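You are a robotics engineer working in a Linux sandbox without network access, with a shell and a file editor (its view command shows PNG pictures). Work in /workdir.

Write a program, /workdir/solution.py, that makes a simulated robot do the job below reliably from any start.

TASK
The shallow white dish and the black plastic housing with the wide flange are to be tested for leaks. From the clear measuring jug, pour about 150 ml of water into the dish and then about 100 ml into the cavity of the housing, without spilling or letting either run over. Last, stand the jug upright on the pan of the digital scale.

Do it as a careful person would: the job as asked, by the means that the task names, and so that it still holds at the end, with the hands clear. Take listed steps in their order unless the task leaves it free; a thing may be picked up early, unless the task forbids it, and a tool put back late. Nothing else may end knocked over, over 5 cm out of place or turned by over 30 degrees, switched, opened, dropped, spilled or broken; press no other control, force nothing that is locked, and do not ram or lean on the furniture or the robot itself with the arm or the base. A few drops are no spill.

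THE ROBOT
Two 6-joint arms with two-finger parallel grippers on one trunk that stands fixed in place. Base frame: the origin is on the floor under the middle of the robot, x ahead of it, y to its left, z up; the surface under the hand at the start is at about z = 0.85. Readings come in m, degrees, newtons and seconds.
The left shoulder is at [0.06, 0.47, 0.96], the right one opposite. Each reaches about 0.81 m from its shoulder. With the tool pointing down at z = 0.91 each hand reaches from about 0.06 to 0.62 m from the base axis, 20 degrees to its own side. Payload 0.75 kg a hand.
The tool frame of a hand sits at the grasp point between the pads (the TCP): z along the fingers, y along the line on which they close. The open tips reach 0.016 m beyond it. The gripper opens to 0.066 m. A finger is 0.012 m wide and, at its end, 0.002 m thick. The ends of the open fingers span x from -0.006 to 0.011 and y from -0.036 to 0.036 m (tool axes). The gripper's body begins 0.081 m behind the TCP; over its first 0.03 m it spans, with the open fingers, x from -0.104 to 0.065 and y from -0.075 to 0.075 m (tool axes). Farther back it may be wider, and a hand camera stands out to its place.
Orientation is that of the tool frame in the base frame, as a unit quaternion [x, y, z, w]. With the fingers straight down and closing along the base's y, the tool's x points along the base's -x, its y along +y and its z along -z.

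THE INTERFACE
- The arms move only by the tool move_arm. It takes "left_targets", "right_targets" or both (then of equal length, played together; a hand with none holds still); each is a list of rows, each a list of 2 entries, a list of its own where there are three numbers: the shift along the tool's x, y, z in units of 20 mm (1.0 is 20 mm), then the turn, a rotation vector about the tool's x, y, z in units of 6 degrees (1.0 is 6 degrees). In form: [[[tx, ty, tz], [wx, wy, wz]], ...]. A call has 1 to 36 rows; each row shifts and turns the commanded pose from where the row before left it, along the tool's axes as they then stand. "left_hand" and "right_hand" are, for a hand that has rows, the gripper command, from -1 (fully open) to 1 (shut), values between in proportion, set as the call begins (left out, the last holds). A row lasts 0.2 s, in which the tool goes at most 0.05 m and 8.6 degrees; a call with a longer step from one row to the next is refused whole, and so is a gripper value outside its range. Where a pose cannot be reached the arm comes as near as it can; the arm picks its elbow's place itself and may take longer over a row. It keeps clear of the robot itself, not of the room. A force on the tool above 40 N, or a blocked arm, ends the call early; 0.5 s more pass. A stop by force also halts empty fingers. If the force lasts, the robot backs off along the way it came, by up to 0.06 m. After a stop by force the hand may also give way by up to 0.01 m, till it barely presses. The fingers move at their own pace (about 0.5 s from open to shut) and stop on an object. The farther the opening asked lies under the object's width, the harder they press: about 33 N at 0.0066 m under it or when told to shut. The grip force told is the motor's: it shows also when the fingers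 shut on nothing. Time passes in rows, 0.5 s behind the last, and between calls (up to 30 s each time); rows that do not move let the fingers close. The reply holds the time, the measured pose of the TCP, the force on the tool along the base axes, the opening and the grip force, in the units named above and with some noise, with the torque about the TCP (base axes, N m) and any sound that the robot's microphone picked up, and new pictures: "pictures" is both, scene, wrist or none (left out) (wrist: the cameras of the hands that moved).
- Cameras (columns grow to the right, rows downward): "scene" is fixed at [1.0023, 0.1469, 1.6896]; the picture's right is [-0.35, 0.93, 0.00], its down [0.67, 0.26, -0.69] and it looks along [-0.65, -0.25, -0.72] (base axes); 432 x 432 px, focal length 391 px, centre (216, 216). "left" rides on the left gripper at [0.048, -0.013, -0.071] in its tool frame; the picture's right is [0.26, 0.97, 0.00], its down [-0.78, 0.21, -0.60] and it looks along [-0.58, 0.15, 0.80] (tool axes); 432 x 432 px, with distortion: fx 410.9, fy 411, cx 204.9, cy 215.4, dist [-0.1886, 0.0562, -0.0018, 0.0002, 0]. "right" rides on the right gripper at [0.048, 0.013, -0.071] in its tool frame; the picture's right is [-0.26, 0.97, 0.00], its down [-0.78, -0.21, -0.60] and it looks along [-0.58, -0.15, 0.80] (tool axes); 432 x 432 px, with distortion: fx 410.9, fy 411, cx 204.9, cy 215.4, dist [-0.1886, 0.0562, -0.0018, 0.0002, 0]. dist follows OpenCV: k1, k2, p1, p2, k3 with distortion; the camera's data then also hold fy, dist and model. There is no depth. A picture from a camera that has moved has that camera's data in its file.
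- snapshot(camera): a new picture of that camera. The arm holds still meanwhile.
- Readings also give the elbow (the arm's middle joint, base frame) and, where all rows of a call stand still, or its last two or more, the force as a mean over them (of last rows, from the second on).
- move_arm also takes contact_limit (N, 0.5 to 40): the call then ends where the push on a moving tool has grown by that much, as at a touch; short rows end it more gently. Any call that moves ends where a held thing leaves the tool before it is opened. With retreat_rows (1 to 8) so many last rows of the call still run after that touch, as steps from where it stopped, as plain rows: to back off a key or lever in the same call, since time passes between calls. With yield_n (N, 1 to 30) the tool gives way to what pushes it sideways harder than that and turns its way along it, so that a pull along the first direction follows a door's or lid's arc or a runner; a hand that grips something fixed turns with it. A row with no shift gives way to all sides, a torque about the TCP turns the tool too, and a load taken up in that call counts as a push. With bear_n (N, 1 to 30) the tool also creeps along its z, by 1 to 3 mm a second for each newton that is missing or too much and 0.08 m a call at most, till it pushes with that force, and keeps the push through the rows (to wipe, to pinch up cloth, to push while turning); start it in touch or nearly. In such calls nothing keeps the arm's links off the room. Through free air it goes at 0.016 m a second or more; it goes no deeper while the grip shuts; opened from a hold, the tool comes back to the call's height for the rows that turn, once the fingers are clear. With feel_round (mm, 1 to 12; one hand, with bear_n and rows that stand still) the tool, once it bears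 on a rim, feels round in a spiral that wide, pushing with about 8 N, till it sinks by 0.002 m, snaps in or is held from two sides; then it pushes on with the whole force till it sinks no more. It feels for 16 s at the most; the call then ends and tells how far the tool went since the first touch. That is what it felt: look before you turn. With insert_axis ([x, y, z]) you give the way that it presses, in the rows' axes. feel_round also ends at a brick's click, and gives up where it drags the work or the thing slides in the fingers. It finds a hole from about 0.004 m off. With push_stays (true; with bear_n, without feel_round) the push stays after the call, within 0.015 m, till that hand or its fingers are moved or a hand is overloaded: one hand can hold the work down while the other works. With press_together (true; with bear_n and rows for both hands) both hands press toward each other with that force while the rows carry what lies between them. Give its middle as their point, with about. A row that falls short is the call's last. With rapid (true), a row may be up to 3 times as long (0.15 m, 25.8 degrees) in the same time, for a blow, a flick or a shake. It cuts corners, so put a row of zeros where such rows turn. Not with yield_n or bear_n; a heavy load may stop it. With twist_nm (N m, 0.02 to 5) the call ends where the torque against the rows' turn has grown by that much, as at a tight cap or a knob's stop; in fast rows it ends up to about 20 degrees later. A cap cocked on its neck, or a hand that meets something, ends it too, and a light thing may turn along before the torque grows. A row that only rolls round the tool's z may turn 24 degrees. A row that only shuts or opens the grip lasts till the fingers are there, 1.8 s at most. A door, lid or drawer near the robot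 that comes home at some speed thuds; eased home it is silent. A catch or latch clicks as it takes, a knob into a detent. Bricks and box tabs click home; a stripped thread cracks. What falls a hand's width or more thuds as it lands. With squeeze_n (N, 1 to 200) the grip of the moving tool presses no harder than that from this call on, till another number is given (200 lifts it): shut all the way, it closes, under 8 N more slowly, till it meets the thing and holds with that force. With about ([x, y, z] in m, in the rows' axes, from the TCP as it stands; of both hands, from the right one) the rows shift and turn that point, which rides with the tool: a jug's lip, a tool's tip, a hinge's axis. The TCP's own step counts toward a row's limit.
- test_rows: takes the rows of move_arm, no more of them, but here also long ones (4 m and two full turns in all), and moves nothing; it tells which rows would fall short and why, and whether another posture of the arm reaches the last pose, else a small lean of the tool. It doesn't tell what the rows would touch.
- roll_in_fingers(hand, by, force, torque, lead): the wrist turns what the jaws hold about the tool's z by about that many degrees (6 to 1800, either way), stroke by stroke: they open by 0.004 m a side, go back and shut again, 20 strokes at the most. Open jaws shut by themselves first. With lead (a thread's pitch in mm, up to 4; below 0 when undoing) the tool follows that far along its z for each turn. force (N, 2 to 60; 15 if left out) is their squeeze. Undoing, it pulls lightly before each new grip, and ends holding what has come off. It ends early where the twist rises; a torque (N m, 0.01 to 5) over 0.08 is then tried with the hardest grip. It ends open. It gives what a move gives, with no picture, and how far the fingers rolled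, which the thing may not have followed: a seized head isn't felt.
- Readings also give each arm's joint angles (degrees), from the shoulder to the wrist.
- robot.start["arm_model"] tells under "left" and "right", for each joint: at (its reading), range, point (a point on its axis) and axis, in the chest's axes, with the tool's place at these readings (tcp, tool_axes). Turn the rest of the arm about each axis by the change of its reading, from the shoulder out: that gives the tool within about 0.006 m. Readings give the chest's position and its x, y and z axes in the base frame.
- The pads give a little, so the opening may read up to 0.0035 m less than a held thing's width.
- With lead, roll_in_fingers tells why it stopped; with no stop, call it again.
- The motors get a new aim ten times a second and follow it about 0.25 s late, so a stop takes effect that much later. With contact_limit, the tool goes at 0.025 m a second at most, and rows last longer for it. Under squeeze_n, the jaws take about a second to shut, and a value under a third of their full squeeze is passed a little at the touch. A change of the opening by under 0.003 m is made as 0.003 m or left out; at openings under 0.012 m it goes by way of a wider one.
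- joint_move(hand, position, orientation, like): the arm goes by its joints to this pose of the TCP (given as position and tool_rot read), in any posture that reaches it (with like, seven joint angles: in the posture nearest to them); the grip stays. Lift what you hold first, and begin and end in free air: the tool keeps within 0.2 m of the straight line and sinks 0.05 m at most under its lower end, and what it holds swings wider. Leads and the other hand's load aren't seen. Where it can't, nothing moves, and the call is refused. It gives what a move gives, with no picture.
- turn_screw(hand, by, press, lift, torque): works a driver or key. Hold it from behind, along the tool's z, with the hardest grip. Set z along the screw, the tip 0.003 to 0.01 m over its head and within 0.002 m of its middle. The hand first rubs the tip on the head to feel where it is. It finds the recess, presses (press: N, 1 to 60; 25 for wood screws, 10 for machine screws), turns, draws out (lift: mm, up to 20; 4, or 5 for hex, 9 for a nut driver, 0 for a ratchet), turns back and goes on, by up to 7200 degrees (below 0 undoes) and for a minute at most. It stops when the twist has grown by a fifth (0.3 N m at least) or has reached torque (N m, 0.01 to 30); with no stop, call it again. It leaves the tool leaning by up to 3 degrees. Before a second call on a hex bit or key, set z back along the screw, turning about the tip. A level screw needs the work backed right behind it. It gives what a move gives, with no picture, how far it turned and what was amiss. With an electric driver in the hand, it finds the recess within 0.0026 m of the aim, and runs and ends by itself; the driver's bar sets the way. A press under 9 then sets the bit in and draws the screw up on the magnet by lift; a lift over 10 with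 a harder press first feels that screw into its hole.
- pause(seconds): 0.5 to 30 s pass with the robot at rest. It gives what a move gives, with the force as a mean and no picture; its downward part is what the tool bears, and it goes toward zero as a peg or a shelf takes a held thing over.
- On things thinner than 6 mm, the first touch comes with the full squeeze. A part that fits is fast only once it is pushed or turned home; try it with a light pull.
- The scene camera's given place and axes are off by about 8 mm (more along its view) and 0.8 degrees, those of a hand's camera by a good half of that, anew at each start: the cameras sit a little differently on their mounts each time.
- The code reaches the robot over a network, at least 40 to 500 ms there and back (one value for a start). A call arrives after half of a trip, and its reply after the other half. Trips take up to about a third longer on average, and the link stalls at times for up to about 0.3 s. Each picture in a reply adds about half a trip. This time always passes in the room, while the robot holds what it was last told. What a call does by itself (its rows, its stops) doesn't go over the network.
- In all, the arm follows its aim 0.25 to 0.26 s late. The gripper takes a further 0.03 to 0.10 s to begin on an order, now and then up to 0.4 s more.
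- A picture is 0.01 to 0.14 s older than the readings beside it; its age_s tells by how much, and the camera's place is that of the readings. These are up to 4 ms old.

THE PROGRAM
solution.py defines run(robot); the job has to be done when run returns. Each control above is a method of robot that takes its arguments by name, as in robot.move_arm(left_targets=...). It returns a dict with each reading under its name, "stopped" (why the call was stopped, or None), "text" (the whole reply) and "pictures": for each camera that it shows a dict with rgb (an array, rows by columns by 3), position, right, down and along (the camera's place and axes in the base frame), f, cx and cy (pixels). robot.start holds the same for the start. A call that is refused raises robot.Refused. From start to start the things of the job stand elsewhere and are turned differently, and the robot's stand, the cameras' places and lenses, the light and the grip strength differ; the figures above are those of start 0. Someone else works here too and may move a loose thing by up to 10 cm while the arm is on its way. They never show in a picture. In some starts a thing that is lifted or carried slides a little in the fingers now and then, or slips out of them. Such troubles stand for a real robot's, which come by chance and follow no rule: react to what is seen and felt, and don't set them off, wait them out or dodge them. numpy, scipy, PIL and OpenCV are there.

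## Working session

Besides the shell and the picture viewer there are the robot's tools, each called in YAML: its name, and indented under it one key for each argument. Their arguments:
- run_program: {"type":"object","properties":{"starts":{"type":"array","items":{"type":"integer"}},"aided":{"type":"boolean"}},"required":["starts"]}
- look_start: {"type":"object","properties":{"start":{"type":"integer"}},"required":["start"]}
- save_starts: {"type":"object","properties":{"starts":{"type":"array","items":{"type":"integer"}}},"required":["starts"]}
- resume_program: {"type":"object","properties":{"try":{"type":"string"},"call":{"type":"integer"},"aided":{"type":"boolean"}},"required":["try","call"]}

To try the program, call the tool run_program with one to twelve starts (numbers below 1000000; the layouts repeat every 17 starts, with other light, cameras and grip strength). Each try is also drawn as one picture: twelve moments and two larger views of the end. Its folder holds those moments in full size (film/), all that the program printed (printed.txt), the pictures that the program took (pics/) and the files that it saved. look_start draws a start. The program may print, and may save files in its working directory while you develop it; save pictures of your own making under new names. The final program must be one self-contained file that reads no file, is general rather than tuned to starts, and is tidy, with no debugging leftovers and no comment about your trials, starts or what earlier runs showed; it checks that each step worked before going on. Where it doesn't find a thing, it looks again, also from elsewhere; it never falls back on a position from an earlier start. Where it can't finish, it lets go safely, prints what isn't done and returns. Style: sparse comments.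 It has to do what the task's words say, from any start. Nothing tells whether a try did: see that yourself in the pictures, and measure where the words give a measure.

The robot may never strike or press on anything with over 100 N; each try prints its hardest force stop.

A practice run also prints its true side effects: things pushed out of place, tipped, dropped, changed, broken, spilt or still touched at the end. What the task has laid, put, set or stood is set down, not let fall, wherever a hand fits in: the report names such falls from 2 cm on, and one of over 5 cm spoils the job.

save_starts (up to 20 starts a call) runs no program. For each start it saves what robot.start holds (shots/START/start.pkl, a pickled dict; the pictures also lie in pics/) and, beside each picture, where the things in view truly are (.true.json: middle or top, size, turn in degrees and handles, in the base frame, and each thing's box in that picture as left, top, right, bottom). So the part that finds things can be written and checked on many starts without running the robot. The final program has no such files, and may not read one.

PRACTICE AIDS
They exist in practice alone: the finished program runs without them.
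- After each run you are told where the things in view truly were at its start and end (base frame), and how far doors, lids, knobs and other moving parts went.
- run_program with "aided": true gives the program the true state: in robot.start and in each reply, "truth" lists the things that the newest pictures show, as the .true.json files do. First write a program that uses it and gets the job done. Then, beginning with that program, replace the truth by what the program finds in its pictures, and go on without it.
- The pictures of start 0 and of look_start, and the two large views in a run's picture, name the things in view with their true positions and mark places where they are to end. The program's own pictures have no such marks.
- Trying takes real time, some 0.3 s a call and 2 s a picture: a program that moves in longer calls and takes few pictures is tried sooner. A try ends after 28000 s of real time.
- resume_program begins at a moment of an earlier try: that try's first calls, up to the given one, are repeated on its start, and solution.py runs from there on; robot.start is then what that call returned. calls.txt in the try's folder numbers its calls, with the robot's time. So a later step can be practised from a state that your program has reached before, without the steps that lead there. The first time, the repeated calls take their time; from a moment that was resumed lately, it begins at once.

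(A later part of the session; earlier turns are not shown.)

View /tmp/b.png

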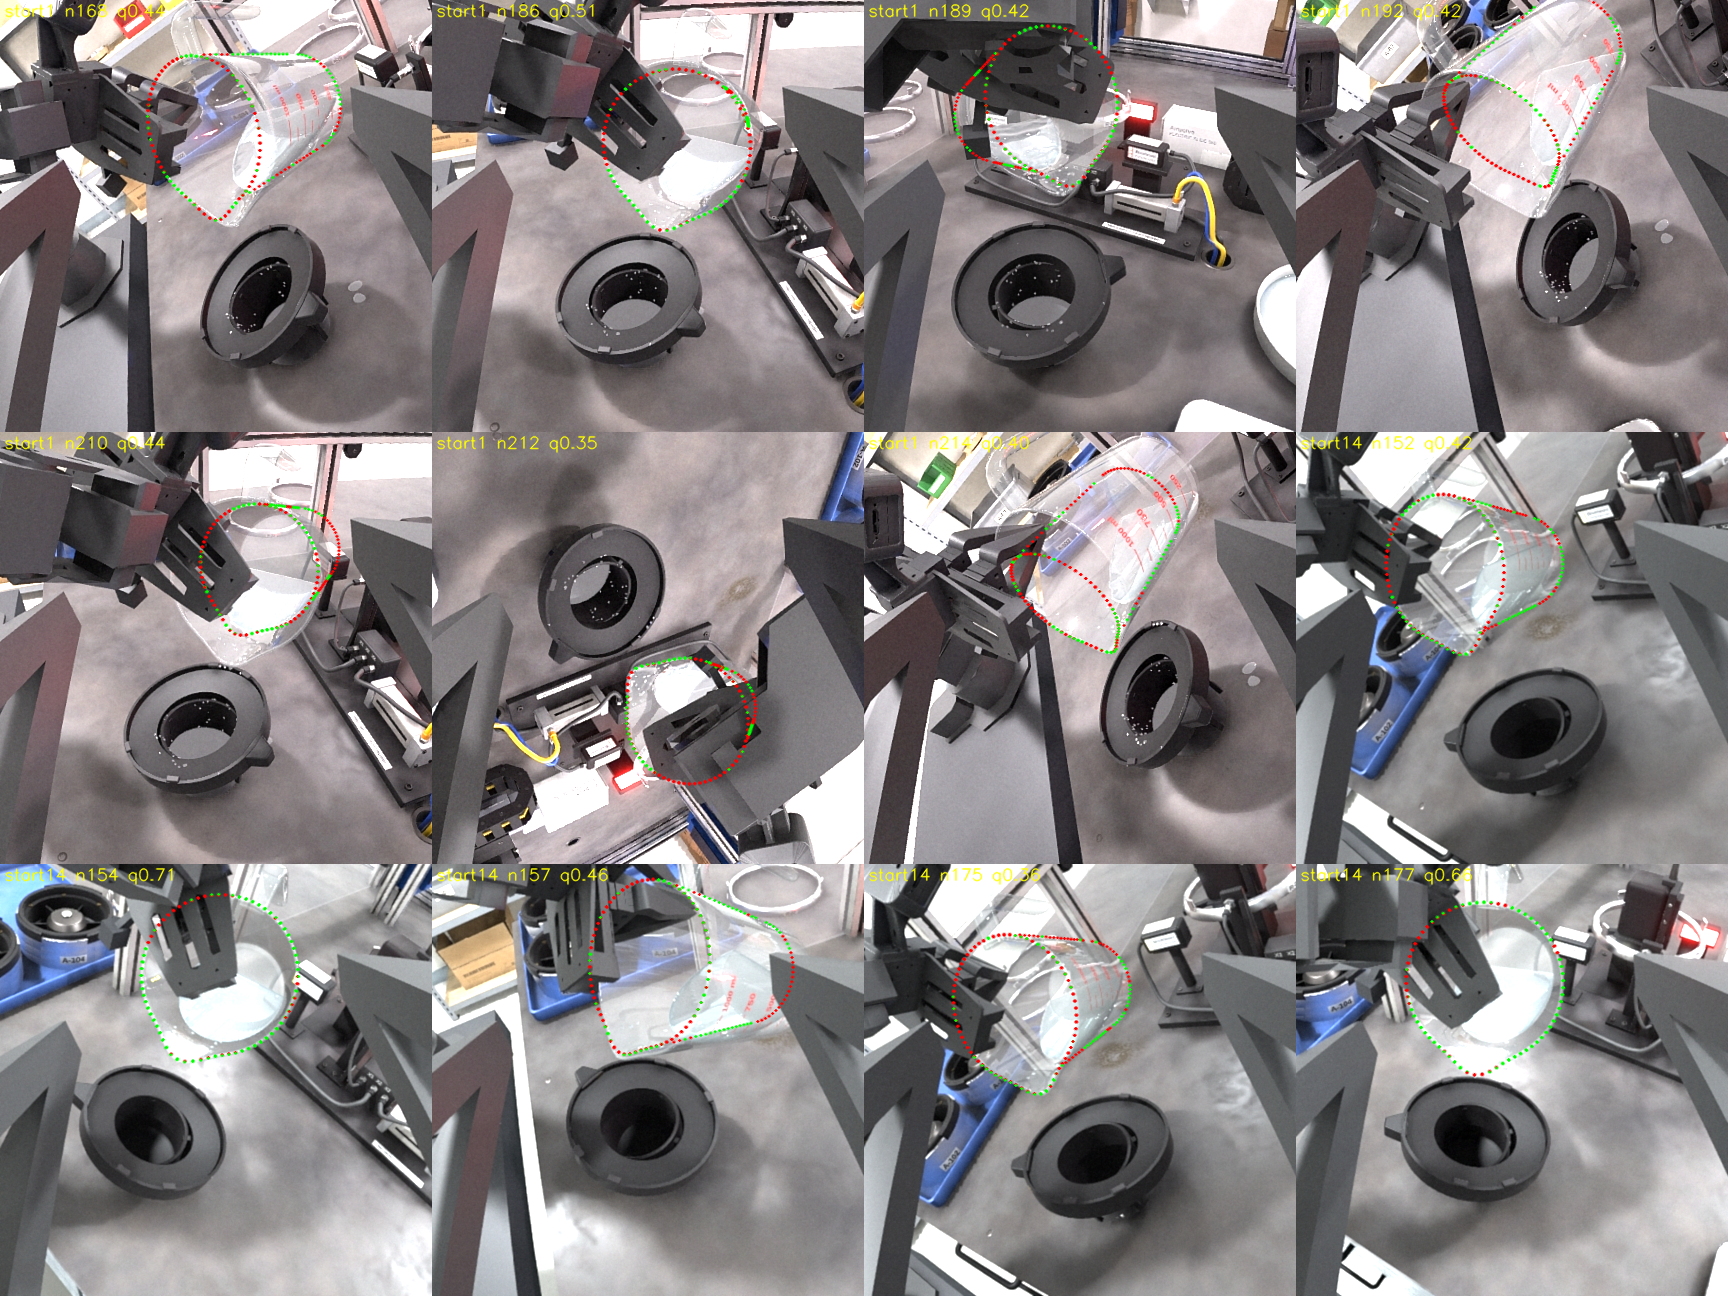

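View /tmp/a.png

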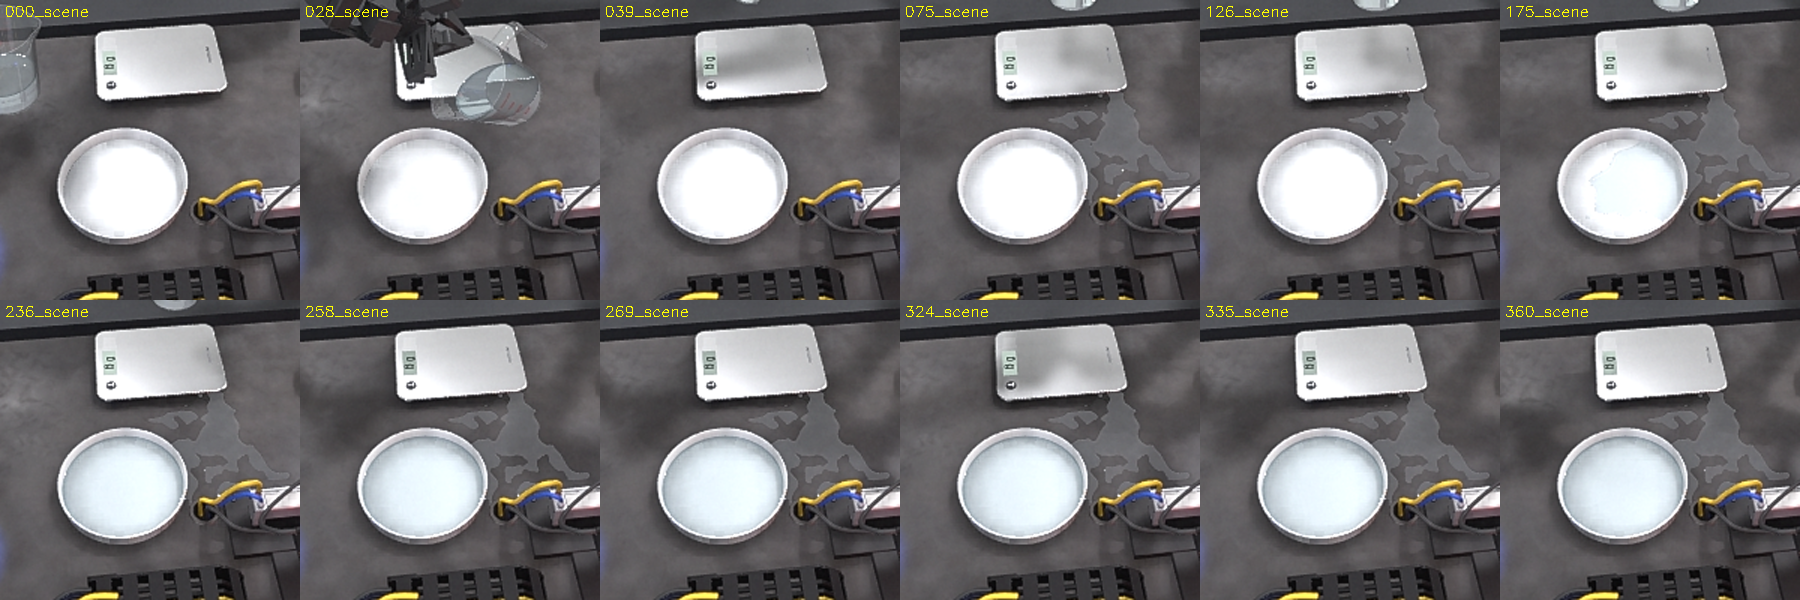

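```bash
cd /workdir && wc -l src/*.py solution.py && cat src/a_geometry.py src/c_arms.py
```

```text
   112 src/a_geometry.py
   187 src/b2_things.py
   219 src/b_vision.py
   102 src/c_arms.py
   204 src/d_planning.py
   638 src/e_job.py
  1563 solution.py
  3025 total
"""Pour 150 ml into the dish and 100 ml into the housing, then stand the jug on the scale."""
from dataclasses import dataclass
from itertools import combinations

import cv2
import numpy as np
from scipy.ndimage import gaussian_filter1d, map_coordinates
from scipy.spatial.transform import Rotation

inv = np.linalg.inv
norm = np.linalg.norm

TABLE = 0.85


# ---------------------------------------------------------------- geometry

def turn(vector):
    return Rotation.from_rotvec(np.asarray(vector, float)).as_matrix()


def turn_of(rotation):
    return Rotation.from_matrix(rotation).as_rotvec()


def about_axis(axis, degrees):
    c, s = np.cos(np.radians(degrees)), np.sin(np.radians(degrees))
    i, j = (axis + 1) % 3, (axis + 2) % 3
    rotation = np.zeros(np.shape(degrees) + (3, 3))
    rotation[..., axis, axis] = 1
    rotation[..., i, i], rotation[..., i, j], rotation[..., j, i], rotation[..., j, j] = c, -s, s, c
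    return rotation


def rot_x(degrees):
    return about_axis(0, degrees)


def rot_y(degrees):
    return about_axis(1, degrees)


def rot_z(degrees):
    return about_axis(2, degrees)


def frame(rotation=np.eye(3), origin=(0, 0, 0)):
    pose = np.zeros(np.broadcast_shapes(np.shape(rotation)[:-2], np.shape(origin)[:-1]) + (4, 4))
    pose[..., :3, :3], pose[..., :3, 3], pose[..., 3, 3] = rotation, origin, 1
    return pose


def apply(pose, points):
    origin = pose[..., :3, 3] if np.ndim(points) == 1 else pose[..., None, :3, 3]
    return np.asarray(points) @ np.swapaxes(pose[..., :3, :3], -1, -2) + origin


def shifted(pose, shift):
    return frame(pose[..., :3, :3], pose[..., :3, 3] + shift)


def unit(vectors):
    vectors = np.asarray(vectors, float)
    return vectors / np.maximum(norm(vectors, axis=-1, keepdims=True), 1e-12)


def wrap(degrees):
    return (degrees + 180) % 360 - 180


def heading(vector):
    return np.degrees(np.arctan2(vector[1], vector[0]))


def toward(degrees):
    return rot_z(degrees)[..., 0]


def angle_between(a, b):
    return np.degrees(np.arccos(np.clip(unit(a) @ unit(b), -1, 1)))


def distance(a, b):
    """Shift (m) and turn (degrees) between two poses."""
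    return norm(a[:3, 3] - b[:3, 3]), np.degrees(norm(turn_of(a[:3, :3].T @ b[:3, :3])))


def blend(a, b, share):
    share = np.asarray(share)[..., None]
    rotation = a[:3, :3] @ turn(share * turn_of(a[:3, :3].T @ b[:3, :3]))
    return frame(rotation, a[:3, 3] + share * (b[:3, 3] - a[:3, 3]))


def mean_pose(poses):
    poses = np.array(poses)
    return frame(Rotation.from_matrix(poses[:, :3, :3]).mean().as_matrix(), poses[:, :3, 3].mean(0))


def tilt_of(pose):
    return angle_between(pose[:3, 2], [0, 0, 1])


def camera_axes(right, down, along):
    u, _, vt = np.linalg.svd(np.array([right, down, along], float).T)
    return u @ vt


def circle(radius, z, count=64):
    angle = np.linspace(0, 2 * np.pi, count, endpoint=False)
    return np.c_[radius * np.cos(angle), radius * np.sin(angle), z + 0 * angle]




# ---------------------------------------------------------------- arms

SHOULDER = {"left": np.array([0.06, 0.47, 0.96]), "right": np.array([0.06, -0.47, 0.96])}
UPPER_ARM, FOREARM, HAND, ELBOW_BEND = 0.3059, 0.3, 0.2, 11.31
LOWEST = np.array([-175, -104, 2, -175, 0, -175.0])
HIGHEST = np.array([175, 70, 178, 175, 126, 175.0])
DOWN = np.diag([-1.0, 1, -1])
CAMERA = {
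    side: frame(camera_axes([0.256 * s, 0.967, 0], [-0.776, 0.206 * s, -0.596], [-0.576, 0.153 * s, 0.803]),
                [0.048, -0.013 * s, -0.071])
    for side, s in (("left", 1), ("right", -1))}


class Failure(Exception):
    """A step could not be done."""


class Setback(Failure):
    """A step went wrong in a way that a fresh attempt may mend."""


def joints(side, poses):
    """Joint angles for tool poses, the six angles being NaN out of reach."""
    wrist = poses[..., :3, 3] - HAND * poses[..., :3, 2] - SHOULDER[side]
    out, far = norm(wrist[..., :2], axis=-1), norm(wrist, axis=-1)
    with np.errstate(invalid="ignore"):
        lift = np.arccos((UPPER_ARM ** 2 + far ** 2 - FOREARM ** 2) / (2 * UPPER_ARM * far))
        bend = np.arccos((far ** 2 - UPPER_ARM ** 2 - FOREARM ** 2) / (2 * UPPER_ARM * FOREARM))
    swing = np.degrees(np.arctan2(wrist[..., 1], wrist[..., 0]))
    upper, bend = np.degrees(np.arctan2(out, wrist[..., 2]) - lift), np.degrees(bend)
    rest = np.swapaxes(rot_z(swing) @ rot_y(upper + bend), -1, -2) @ poses[..., :3, :3]
    hand = np.degrees([np.arctan2(rest[..., 1, 2], rest[..., 0, 2]), np.arccos(np.clip(rest[..., 2, 2], -1, 1)),
                       np.arctan2(rest[..., 2, 1], -rest[..., 2, 0])])
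    return np.stack([swing, upper - ELBOW_BEND, bend + ELBOW_BEND, *hand], -1)


def links(side, q):
    """Elbow, wrist and tool pose for joint angles."""
    swing = rot_z(q[..., 0])
    forearm = swing @ rot_y(q[..., 1] + q[..., 2])
    elbow = SHOULDER[side] + UPPER_ARM * (swing @ rot_y(q[..., 1] + ELBOW_BEND))[..., 2]
    wrist = elbow + FOREARM * forearm[..., 2]
    rotation = forearm @ rot_z(q[..., 3]) @ rot_y(q[..., 4]) @ rot_z(q[..., 5])
    return elbow, wrist, frame(rotation, wrist + HAND * rotation[..., 2])


def leeway(q):
    """Degrees left before a joint's end, a stretched elbow or a straight wrist."""
    room = np.minimum(q - LOWEST - [0, 0, 33, 0, 10, 0], HIGHEST - q)
    return np.nan_to_num(room.min(-1), nan=-99)


def eased(a, b, speed, turning):
    """Poses from a to b, a row apart, that start and end gently."""
    shift, angle = distance(a, b)
    count = int(np.ceil(1.5 * max(shift / speed, angle / turning, 1e-6)))
    share = np.arange(1, count + 1) / count
    return blend(a, b, share * share * (3 - 2 * share))


class Arm:
    def __init__(self, robot, side):
        self.robot, self.side = robot, side
        self.read(robot.start)
        self.aim = self.pose.copy()

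    def read(self, reply):
        self.pose = frame(Rotation.from_quat(reply[self.side + "_tool_rot"]).as_matrix(),
                          reply[self.side + "_position"])
        self.width = reply[self.side + "_gripper_width"]

    def follow(self, poses, **options):
        """Command the poses, one row each."""
        poses = list(poses)
        while poses:
            rows = []
            for pose in poses[:36]:
                step = inv(self.aim) @ pose
                rows.append([(step[:3, 3] / 0.02).tolist(), (np.degrees(turn_of(step[:3, :3])) / 6).tolist()])
                self.aim = pose
            poses = poses[36:]
            reply = self.robot.move_arm(**{self.side + "_targets": rows}, **options)
            self.read(reply)
            if reply["stopped"] or "out of reach" in reply["text"] or distance(self.aim, self.pose)[0] > 0.045:
                self.aim = self.pose.copy()
                raise Setback(f"the {self.side} arm was stopped ({reply['stopped'] or 'out of reach'})")

    def line(self, goal, speed=0.02, turning=5.0, **options):
        self.follow(eased(self.aim, goal, speed, turning), **options)

    def settle(self, goal, within=0.0015, degrees=0.6, tries=3):
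        """Lead the soft joints until the readings agree with the goal."""
        for _ in range(tries):
            shift, angle = distance(self.pose, goal)
            if shift < within and angle < degrees:
                break
            self.line(self.aim @ inv(self.pose) @ goal, 0.008, 2.0)

    def grip(self, opening):
        self.follow([self.aim] * 4, **{self.side + "_hand": 1 - opening / 0.033})
```

```bash
cd /workdir && cat src/d_planning.py
```

```text
# ---------------------------------------------------------------- planning

JUG_HULL = np.vstack([circle(0.051, 0, 8), circle(0.055, 0.05, 8), circle(0.058, 0.1, 8),
                      circle(0.06, 0.144, 8), [LIP, [0, 0, 0], [0.1, 0, 0.03], [0.1, 0, 0.13]]])
# Balls (x, y, z, radius) that cover a hand, in tool axes.
HAND_HULL = np.array([[x, y * side, z, r] for side in (1, -1) for x, y, z, r in (
    (0, 0.026, 0.008, 0.008), (0, 0.035, -0.04, 0.016), (0.04, 0.03, -0.1, 0.026),
    (0, 0.055, -0.1, 0.022), (-0.078, 0.02, -0.1, 0.028))] + [[0, 0, -0.15, 0.045]])
LINK_RADII = np.r_[HAND_HULL[:, 3], 0.045, 0.04, 0.04, 0.04, 0.05, 0.05]
PLATE = 0.833
DISPLACED = 0.1
# Boxes (low corner, high corner): the robot's base plate, the bench and the rig at its back.
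FURNITURE = np.array([[[-1, -1, 0], [0.21, 1, PLATE]], [[0.22, -1, 0], [2, 1, TABLE]],
                      [[-0.14, -0.04, 0], [-0.06, 0.04, 2]], [[0.6, -0.04, 0], [2, 1, 0.98]],
                      [[0.745, -1, 0], [2, 1, 0.95]], [[0.585, -0.7, 0], [0.75, -0.45, 2]],
                      [[0.64, -0.7, 1.14], [0.8, -0.25, 2]]])


def arm_hull(side, q):
    elbow, wrist, tool = links(side, q)
    rest = [wrist + share * (elbow - wrist) for share in (0, 0.25, 0.5, 0.75, 1)]
    rest.append((elbow + SHOULDER[side]) / 2)
    return np.concatenate([apply(tool, HAND_HULL[:, :3]), np.stack(rest, -2)], -2)


class Room:
    """What an arm must keep clear of: furniture, drums (x, y, radius, top) and balls."""

    def __init__(self, side, drums, balls):
        self.side, self.drums, self.balls = side, drums, balls

    def gap(self, points, radii, wider):
        x, y, z = np.moveaxis(points.astype(np.float32), -1, 0)
        gaps = []
        for cx, cy, radius, top in self.drums:
            aside = np.hypot(x - cx, y - cy) - radius
            gaps.append(np.maximum(np.minimum(aside, np.maximum(aside - wider, radii + 0.015)), z - top))
        for low, high in FURNITURE:
            beyond = [np.maximum(a - v, v - b) for v, a, b in zip((x, y, z), low, high)]
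            gaps.append(np.maximum(np.maximum(beyond[0], beyond[1]), beyond[2]))
        gaps += [np.sqrt((x - cx) ** 2 + (y - cy) ** 2 + (z - cz) ** 2) - radius - 0.02
                 for cx, cy, cz, radius in self.balls]
        return (np.min(gaps, 0) - radii).min(-1)

    def safety(self, q, jug=None, wider=0.0):
        """1 with room to spare, under 0 where a posture is barred. Drums may have moved by wider."""
        gap = self.gap(arm_hull(self.side, np.nan_to_num(q)), LINK_RADII, wider)
        if jug is not None:
            gap = np.minimum(gap, self.gap(apply(jug, JUG_HULL), 0.0, wider))
        return np.minimum(np.minimum(leeway(q) / 15, gap / 0.03), 1)

    def safety_along(self, tools, jug=None, wider=0.0):
        """The same for runs of tool poses, which must not make a joint jump."""
        q = joints(self.side, tools)
        jumps = np.nan_to_num(np.abs(np.diff(q, axis=-2, prepend=q[..., :1, :]))).max(-1)
        return np.minimum(self.safety(q, jug, wider), (60 - jumps) / 15)


def bezier(corners, share):
    s = share[:, None]
    return np.hstack([(1 - s) ** 3, 3 * s * (1 - s) ** 2, 3 * s * s * (1 - s), s ** 3]) @ corners


def route(start, goals, spread, safety):
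    """Corners of a smooth, safe and short curve from start to one of the goals, or None."""
    random, share = np.random.default_rng(0), np.linspace(0, 1, 31)
    best, lowest = None, np.inf
    for goal in goals:
        straight = centre = np.linspace(start, goal, 4)
        for width in (0, 1.0, 0.7, 0.4):
            corners = np.repeat(centre[None], 80 if width else 1, 0)
            corners[1:, 1:3] += random.normal(size=corners[1:, 1:3].shape) * spread * width
            safe = safety(bezier(corners, share))
            lack = np.minimum(safe[0, [0, -1]] - 0.25, 0)
            floor = 0.15 + np.minimum(lack[0] * (1 - share / 0.4), lack[1] * (1 - (1 - share) / 0.4)).clip(None, 0)
            detour = norm((corners - straight) / spread, axis=(1, 2))
            cost = np.mean((1 - safe) ** 2, 1) + 0.02 * detour + 5 * np.maximum(floor - safe, 0).max(1)
            index = np.argmin(cost)
            centre = corners[index]
            total = cost[index] + 0.03 * norm((goal - start) / spread)
            if np.all(safe[index] > floor) and total < lowest:
                best, lowest = centre, total
            if np.mean((1 - safe[index]) ** 2) < 0.03 and np.all(safe[index] > floor):
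                break
    return best


def paced(poses_at, speed, turning):
    """Poses along a curve, a row apart, that start and end gently."""
    share = np.linspace(0, 1, 101)
    poses = poses_at(share)
    steps = inv(poses[:-1]) @ poses[1:]
    rows = np.maximum(norm(steps[:, :3, 3], axis=1) / speed,
                      np.degrees(norm(turn_of(steps[:, :3, :3]), axis=1)) / turning)
    rows = np.r_[0, np.cumsum(rows + 1e-6)]
    count = int(rows[-1]) + 4
    ramp = np.minimum(np.minimum(np.arange(1, count + 1), np.arange(count, 0, -1)), 4)
    return poses_at(np.interp(np.cumsum(ramp) / ramp.sum() * rows[-1], rows, share))


def jug_at(state):
    """Jug poses from x and y of the rim's middle, the foot's lowest z, yaw, roll and tilt."""
    x, y, low, yaw, roll, tilt = np.moveaxis(state, -1, 0)
    rotation = rot_z(yaw) @ rot_x(roll) @ rot_y(-tilt)
    top = rotation @ RIM
    dip = 0.051 * norm(rotation[..., 2, :2], axis=-1)
    return frame(rotation, np.stack([x - top[..., 0], y - top[..., 1], low + dip], -1))


def state_of(jug):
    yaw, roll, pitch = Rotation.from_matrix(jug[:3, :3]).as_euler("ZXY", degrees=True)
    return np.r_[apply(jug, RIM)[:2], jug[2, 3] - 0.051 * norm(jug[2, :2]), yaw, roll, -pitch]


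def rim_grip(around, lean):
    """The tool in the jug's axes as it pinches the wall beside the handle, leaning toward the spout."""
    side = np.sign(around)
    rotation = rot_z(around) @ rot_y(4.3) @ rot_x(-side * lean) @ rot_z(-90 * side) @ DOWN
    middle = rot_z(around) @ [0.0568, 0, 0.123]
    return frame(rotation, middle + (0.022 / np.cos(np.radians(lean)) - 0.016) * rotation[:, 2])


def aimed(side, eye, target, roll):
    """Tool poses that put the hand's camera at eye, looking at target."""
    along = unit(target - eye)
    down = unit([0, 0, 1] - along * along[..., 2:])
    axes = np.stack([np.cross(down, along), down, along], -1)
    return frame(axes @ rot_z(roll), eye) @ inv(CAMERA[side])


def unhidden(eyes, points, centres, radii):
    """Whether each point shows to an eye past the balls."""
    rays, balls = points - eyes[..., None, :], centres - eyes[..., None, :]
    dots, lengths = rays @ np.swapaxes(balls, -1, -2), np.sum(rays ** 2, -1)[..., None]
    share = np.clip(dots / lengths, 0, 1)
    return np.all(np.sum(balls ** 2, -1)[..., None, :] + share * (share * lengths - 2 * dots) > radii ** 2, -1)


def in_sight(lens, tools, points, balls=np.zeros((0, 4))):
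    """For each tool pose, the share of the points that its camera sees past the fingers and the balls."""
    cameras = tools @ CAMERA[lens.camera]
    row, col, _ = lens.pixels(lens.project(apply(inv(cameras), points)))
    shown = np.clip(cv2.distanceTransform(lens.free, cv2.DIST_L2, 3)[row, col] / 35, 0, 1)
    return np.mean(shown * unhidden(cameras[:, :3, 3], points, balls[:, :3], balls[:, 3]), 1)


def lip_shows(eyes, jugs, hulls):
    """From 0 to 1, how well the lip shows past the arm that holds the jug and past the jug's own wall."""
    ahead = np.sum(unit(eyes - apply(jugs, LIP)) * jugs[..., :3, 2], -1)
    return unhidden(eyes, apply(jugs, NEAR_LIP), hulls, LINK_RADII + 0.015).mean(-1) * np.clip(0.5 + 2.5 * ahead, 0, 1)


def levelled(fit):
    """The fitted pose, turned about the hand till the thing stands upright."""
    if fit.view.camera == "scene":
        eye, middle = fit.view.pose[:3, 3], fit.pose[:3, 3]
        return frame(rot_z(heading(fit.pose[:3, 0])), eye + (middle - eye) * (eye[2] - TABLE) / (eye - middle)[2])
    hand = (fit.view.pose @ inv(CAMERA[fit.view.camera]))[:3, 3]
    return frame(turn(np.cross(fit.pose[:3, 2], [0, 0, 1])), hand) @ shifted(fit.pose, -hand)


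def plumb(fit):
    """The fitted jug, turned till its water lies level."""
    normal = fit.pose[:3, :3] @ unit([-fit.shape[1], -fit.shape[2], 1])
    return frame(turn(np.cross(normal, [0, 0, 1])) @ fit.pose[:3, :3], fit.pose[:3, 3])


# ---------------------------------------------------------------- pouring

# Millilitres that stay in the jug at a tilt, in degrees.
TILTS = np.array([45, 50, 55.5, 58.5, 61.5, 64.5, 67.5, 70.5, 73.5, 76.5, 79.5, 82.5])
KEPT = np.array([632, 523, 397, 330, 267, 208, 156, 110, 70, 38, 14, 2])


def tilt_for(volume):
    return np.interp(-volume, -KEPT, TILTS)


@dataclass
class Vessel:
    """A thing to pour into: the lip stays lead short of its mouth, the jug's wall clear above its top."""
    kind: Kind
    amount: float
    lead: float
    overhang: float
    clear: float
    leeway: float
    headroom: float
    pace: float

    def poses(self, place, course, tilts, toward_arm=np.zeros(3)):
        tilts = np.asarray(tilts, float)
        sin, cos = np.sin(np.radians(tilts)), np.cos(np.radians(tilts))
        dip = np.maximum(LIP[2] * cos - 0.02 * sin, 0.01) * np.minimum(self.overhang / (LIP[2] * sin), 1)
        lip = (place[:3, 3] - self.lead * toward(course) + self.leeway * toward_arm
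               + np.multiply.outer(self.kind.top + self.clear + dip, [0, 0, 1]))
        rotation = rot_z(course + 180) @ rot_y(-tilts)
        return frame(rotation, lip - rotation @ LIP)


VESSELS = (Vessel(DISH, 150, 0.025, 0.2, 0.028, 0.015, 0.0, 0.4),
           Vessel(HOUSING, 100, 0.012, 0.075, 0.012, 0.0, 0.03, 0.25))
```

```bash
cd /workdir && sed -n 1,330p src/e_job.py
```

```text
# ---------------------------------------------------------------- the job

BENCH = frame(origin=[0.485, -0.06, TABLE])
STAND = np.array([0.115, 0, PLATE])
UP = np.array([0, 0, 1.0])
OTHER = {"left": "right", "right": "left"}
# Ways to hold the jug: the hand, degrees round the rim from the handle, and the fingers' lean.
HOLDS = [(side, way * around, lean) for side in OTHER for way in (-1, 1)
         for around, lean in ((35, 0), (35, 12), (35, 24), (57, 35))]
COMFORTABLE = 0.45
CLOSE_ENOUGH = 8
# The jug may truly be tipped this many degrees farther than the arm reads.
TILT_DOUBT = 5.0
HOVER = 5.0
LIP_ERRORS = grid(*[around(0.06, 0.002)] * 3)


@dataclass
class Post:
    """A place from which the free hand reads the level, and what its camera's pose is off by there."""
    tool: np.ndarray
    correction: np.ndarray = None


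def rest_pose(side):
    return frame(DOWN, [0.27, 0.9 * SHOULDER[side][1], 1.15])


def step_back(course):
    return 0.015 * UP - 0.045 * toward(course)


def grip_of(hold):
    return rim_grip(*hold[1:])


class Job:
    def __init__(self, robot):
        self.robot = robot
        self.arms = {side: Arm(robot, side) for side in OTHER}
        self.lenses = {side: View(robot.start["pictures"][side], side) for side in OTHER}
        self.places = {}
        self.drift = np.zeros(3)
        self.hold = self.grip = self.first_grip = self.volume = self.aiming = None
        self.gauged = False
        self.posts = {}
        self.first_picture = View(robot.start["pictures"]["scene"], "scene")

    @property
    def holder(self):
        return self.arms[self.hold[0]]

    @property
    def observer(self):
        return self.arms[OTHER[self.hold[0]]]

    # ------------------------------------------------------------ moving

    def balls(self, side):
        arm = self.arms[side]
        return np.c_[arm_hull(side, np.nan_to_num(joints(side, arm.aim))), LINK_RADII]

    def room(self, side, bare=False):
        """What that arm must avoid; bare leaves out the jug and the other arm."""
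        drums = [(*pose[:2, 3], kind.radius, pose[2, 3] + kind.top)
                 for kind, pose in self.places.items() if not (bare and kind is JUG)]
        if len(self.places) + bool(self.hold) < 4 and not bare:
            drums.append((*BENCH[:2, 3], 0.65, TABLE + JUG.top))
        balls = [] if bare else list(self.balls(OTHER[side]))
        if self.hold and self.hold[0] != side and not bare:
            balls += [(*apply(self.holder.aim @ inv(self.grip), z * UP), 0.075) for z in (0.04, 0.11)]
        return Room(side, drums, balls)

    def travel(self, arm, goal):
        if np.all(np.less(distance(arm.aim, goal), (0.001, 0.3))):
            return
        room, start = self.room(arm.side), joints(arm.side, arm.aim)
        corners = route(start, [joints(arm.side, goal)], np.array([15, 20, 20, 20, 20, 20.0]),
                        lambda q: room.safety(q, wider=DISPLACED))
        if corners is None:
            raise Setback(f"no free way for the {arm.side} arm")
        arm.follow(paced(lambda share: links(arm.side, bezier(corners, share))[2], 0.045, 8),
                   **{arm.side + "_hand": -1})

    def rest(self, arm):
        self.travel(arm, rest_pose(arm.side))

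    def carry(self, goal):
        arm, grip = self.holder, self.grip
        start, end = state_of(arm.aim @ inv(grip)), state_of(goal)
        end[3] = start[3] + wrap(end[3] - start[3])
        other_way = end - [0, 0, 0, 360 * np.sign(end[3] - start[3]), 0, 0]
        steepest = max(start[5], end[5], 25)

        def safety(states):
            jugs = jug_at(states)
            return np.minimum(room.safety_along(jugs @ grip, jugs, DISPLACED),
                              (steepest + 2 - np.abs(states[..., 5])) / 2)

        for make_way in (False, True):
            if make_way:
                self.rest(self.observer)
            room = self.room(arm.side)
            corners = route(start, [end, other_way], np.array([0.08, 0.08, 0.05, 30, 1e-3, 10]), safety)
            if corners is not None and (make_way or safety(bezier(corners, np.linspace(0, 1, 25))).min() > 0.1):
                break
        if corners is None:
            raise Setback("no free way for the jug")
        arm.follow(paced(lambda share: jug_at(bezier(corners, share)) @ grip, 0.028, 7))
        self.check_grip()

    def check_grip(self):
        if not 0.0012 < self.holder.width < 0.009:
            raise Setback("the jug is not between the fingers")

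    # ------------------------------------------------------------ looking

    def view(self, camera):
        return View(self.robot.snapshot(camera=camera)["pictures"][camera], camera)

    def vantages(self, side, points, elevations, aways, wish=None, apart=0.3, count=3):
        """Tool poses, best first and unlike each other, from which that hand's camera sees the points."""
        middle = (points.min(0) + points.max(0)) / 2
        cells = grid(range(0, 360, 15), elevations, aways, range(0, 360, 20))
        ways = (rot_z(cells[:, 0]) @ rot_y(-cells[:, 1]))[..., 0]
        tools = aimed(side, middle + cells[:, 2:3] * ways, middle, cells[:, 3])
        q = joints(side, tools)
        safety = self.room(side).safety(q)
        if not np.any(safety > 0.3):
            return []
        cells, ways, tools, q, safety = (a[safety > 0.3] for a in (cells, ways, tools, q, safety))
        scores = (4 * in_sight(self.lenses[side], tools, points, self.balls(OTHER[side])) + 0.5 * safety
                  - np.abs(cells[:, 1] - elevations[0]) / 60 - 3 * np.abs(cells[:, 2] - aways[0])
                  - np.abs(q - joints(side, self.arms[side].aim)).max(1) / 500)
        if wish:
            scores += wish(ways)
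        return list(tools[peaks(scores, ways, count, apart)])

    def look(self, side, tool):
        self.travel(self.arms[side], tool)
        return self.view(side)

    def seen_from_above(self, kind, guess, half):
        """Fits of a thing in the scene picture that are worth a closer look, as poses with their quality."""
        fits = search(self.view("scene"), kind, shifted(guess, self.drift), (*half, 0))
        return [(shifted(levelled(fit), -self.drift), fit.quality) for fit in fits if fit.quality > 0.6 * kind.sure]

    def seen_by_hand(self, kind, spot, sides):
        """A thing near a spot as a free hand's camera sees it, or None."""
        guess = frame(origin=spot)
        for side in sides:
            points = spot + np.vstack([circle(0.06, 0, 8), circle(kind.radius, kind.top, 12)])
            for tool in self.vantages(side, points, (60, 50, 70), (0.35, 0.41))[:2]:
                fit = search(self.look(side, tool), kind, guess, (0.15, 0.15, 0.03), lean=5 * (kind is JUG))[0]
                if fit.quality > kind.sure:
                    place = levelled(fit)
                    place[2, 3] = spot[2]
                    return place
        return None

    def survey(self):
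        for kind in (JUG, SCALE, DISH, HOUSING):
            fit = search(self.first_picture, kind, BENCH, (0.215, 0.56, 0))[0]
            if fit.quality > kind.sure:
                self.places[kind] = levelled(fit)
        for kind in (JUG, SCALE, DISH, HOUSING):
            if kind not in self.places:
                self.find(kind)

    def find(self, kind):
        """Look where the thing was, then where the scene picture hints, then all over the bench."""
        free = [side for side in OTHER if not self.hold or side != self.hold[0]]
        last = [self.places[kind][:3, 3]] if kind in self.places else []

        def spots():
            yield from last
            yield from (pose[:3, 3] for pose, _ in self.seen_from_above(kind, BENCH, (0.215, 0.56)))
            yield from (np.array([x, y, TABLE]) for x in (0.38, 0.56) for y in (-0.42, -0.21, 0, 0.21, 0.4))

        if kind is not JUG:
            for pose, quality in self.seen_from_above(kind, BENCH, (0.215, 0.56))[:1]:
                if quality > kind.sure:
                    self.places[kind] = pose
                    return
        for spot in spots():
            side = min(free, key=lambda side: norm(spot - SHOULDER[side]))
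            if not self.hold:
                self.make_way(OTHER[side], spot)
            place = self.seen_by_hand(kind, spot, [side])
            if place is not None:
                self.places[kind] = place
                return
        raise Failure(f"the {kind.name} was not found")

    def make_way(self, side, spot):
        if min(norm(ball[:2] - spot[:2]) for ball in self.balls(side)) < 0.35:
            self.rest(self.arms[side])

    # ------------------------------------------------------------ taking and leaving the jug

    def ease_standing(self, hold, jugs):
        """How well that hold takes or leaves a jug that stands at these poses."""
        room, grip = self.room(hold[0], bare=True), grip_of(hold)
        return np.minimum(room.safety(joints(hold[0], jugs @ grip)),
                          room.safety(joints(hold[0], shifted(jugs, 0.065 * UP) @ grip), shifted(jugs, 0.065 * UP)))

    def best_standing(self, spot, holds):
        """The turn of the jug on a spot that suits all these holds, and how well it does."""
        jugs = frame(rot_z(np.arange(0, 360, 10.0)), spot)
        ease = np.min([self.ease_standing(hold, jugs) for hold in holds], 0)
        turning = 0 if not self.hold else np.abs(wrap(np.arange(0, 360, 10) - state_of(self.jug())[3]))
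        index = np.argmax(ease - turning / 1000)
        return ease[index], jugs[index]

    def jug(self):
        return self.holder.pose @ inv(self.grip)

    def has_slid(self):
        if self.first_grip is None:
            return False
        now, first = self.grip[2], self.first_grip[2]
        return now[3] - first[3] > 0.009 or angle_between(now[:3], first[:3]) > 9

    def take_up(self, merit):
        """Get the jug firmly into the hand and grip that suit best what comes next."""
        if self.hold and not self.has_slid() and merit(self.hold) > COMFORTABLE:
            return
        worth = {hold: min(merit(hold), 0.75) - 0.008 * hold[2] + 0.05 * (hold == self.hold) for hold in HOLDS}
        best = max(worth, key=worth.get)
        if merit(best) < 0:
            raise Failure("the place is out of reach")
        tried = []
        for _ in range(8):
            if self.hold:
                if not self.has_slid() and (merit(self.hold) > COMFORTABLE or worth[self.hold] > worth[best] - 0.15):
                    return
                self.set_down(self.best_standing(STAND, [self.hold, best])[1])
            ease = {hold: self.ease_standing(hold, self.places[JUG]) for hold in HOLDS}
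            usable = [hold for hold in HOLDS if ease[hold] > 0.25]
            if not usable:
                raise Failure("the jug is out of reach")
            tried.append(max(usable, key=lambda hold: max(worth[hold], -0.3) + 0.3 * ease[hold] - 0.002 * hold[2]
                             - 0.3 * max(tried.count(hold) - 1, 0)))
            self.pick(tried[-1])
        raise Setback("no suitable grip on the jug")

    def sight_jug(self, hold):
        """Look at the standing jug from close by, with the hand turned much as it will grip."""
        (side, round_rim, lean), known = hold, self.places[JUG]
        cells = grid(around(0.14, 0.02), around(0.14, 0.02), (0.09, 0.11, 0.14), (0, 1, 2))
        grips = np.array([rim_grip(round_rim, share * lean) for share in (1, 0.6, 0.2)])
        shifts = cells[:, :3]
        tools = shifted(known @ grips[cells[:, 3].astype(int)], shifts)
        scores = (in_sight(self.lenses[side], tools, apply(known, RIM_LINE[::3])) - norm(shifts, axis=1)
                  + 3 * np.minimum(self.room(side).safety(joints(side, tools)) - 0.4, 0) - 0.003 * lean * cells[:, 3])
        for tool in tools[peaks(scores, shifts, 2, 0.06)]:
            rim = search(self.look(side, tool), JUG, known, (0.07, 0.07, 0.025), lean=5)[0]
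            if rim.quality > JUG.sure:
                whole = fit_water(rim, 0)
                self.places[JUG] = levelled(whole if whole.support.min() > 0.4 else rim)
                return True
        return False

    def pick(self, hold):
        """Take the jug by its rim. Comes back empty-handed if the jug stands elsewhere than thought."""
        arm, grip = self.arms[hold[0]], grip_of(hold)
        self.make_way(OTHER[arm.side], self.places[JUG][:3, 3])
        for glance in range(2):
            thought = self.places[JUG]
            if not self.sight_jug(hold):
                return self.find(JUG)
            standing = self.places[JUG]
            shift, angle = distance(standing, thought)
            if shift > 0.05 or angle > 25:
                return
            before = self.scene_drift(standing)
            above = shifted(standing @ grip, 0.075 * UP)
            self.travel(arm, above)
            arm.settle(above, 0.004, 2.0, 1)
            after = self.scene_drift(standing)
            if before is None or after is None:
                unmoved = (glance and shift < 0.01) or self.rim_is_below(arm, standing)
            else:
                unmoved = norm(after - before) < 0.007
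            if unmoved:
                break
        else:
            return
        for drift in (before, after):
            if drift is not None:
                self.places = {kind: shifted(pose, self.drift - drift) for kind, pose in self.places.items()}
                self.drift = drift
        arm.line(arm.aim @ inv(arm.pose) @ standing @ grip, 0.015)
        arm.settle(standing @ grip, 0.004, 2.0, 1)
        arm.grip(0.0)
        self.hold, self.grip, self.first_grip, self.gauged = hold, grip, None, False
        del self.places[JUG]
        self.check_grip()
        arm.line(shifted(arm.aim, 0.065 * UP), 0.012)
        self.check_grip()

    def rim_is_below(self, arm, standing):
        fit = search(self.view(arm.side), JUG, standing, (0.01, 0.01, 0.01), 1, range(1))[0]
        return fit.support[0] > 0.55 and norm(apply(fit.pose, RIM) - apply(standing, RIM)) < 0.02

    def scene_drift(self, standing):
        """How far the scene camera sees the standing jug off the place that the arm knows, or None."""
        surface = self.surface_under(standing)
        guess = shifted(standing, (surface - standing[2, 3]) * UP)
        fit = search(self.view("scene"), JUG, guess, (0.04, 0.04, 0), 2, range(-16, 17, 8))[0]
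        if fit.quality < 0.55:
            return None
        eye, rim = fit.view.pose[:3, 3], apply(fit.pose, RIM)
        return eye + (rim - eye) * (eye[2] - surface - RIM[2]) / (eye - rim)[2] - apply(guess, RIM)

    def lower(self, standing):
        """Let the held jug down in short steps till the hand no longer follows."""
        arm, stalls = self.holder, 0
        arm.settle(shifted(standing, 0.032 * UP) @ self.grip, 0.004, 1.5, 1)
        arm.line(shifted(arm.aim, -0.009 * UP), 0.006)
        for _ in range(9):
            before = arm.pose[2, 3]
            arm.line(shifted(arm.aim, -0.007 * UP), 0.004)
            stalls = stalls + 1 if before - arm.pose[2, 3] < 0.0035 else 0
            if stalls > (self.jug()[2, 3] > standing[2, 3] + 0.014):
                return
        raise Setback("the jug did not come to rest")
```

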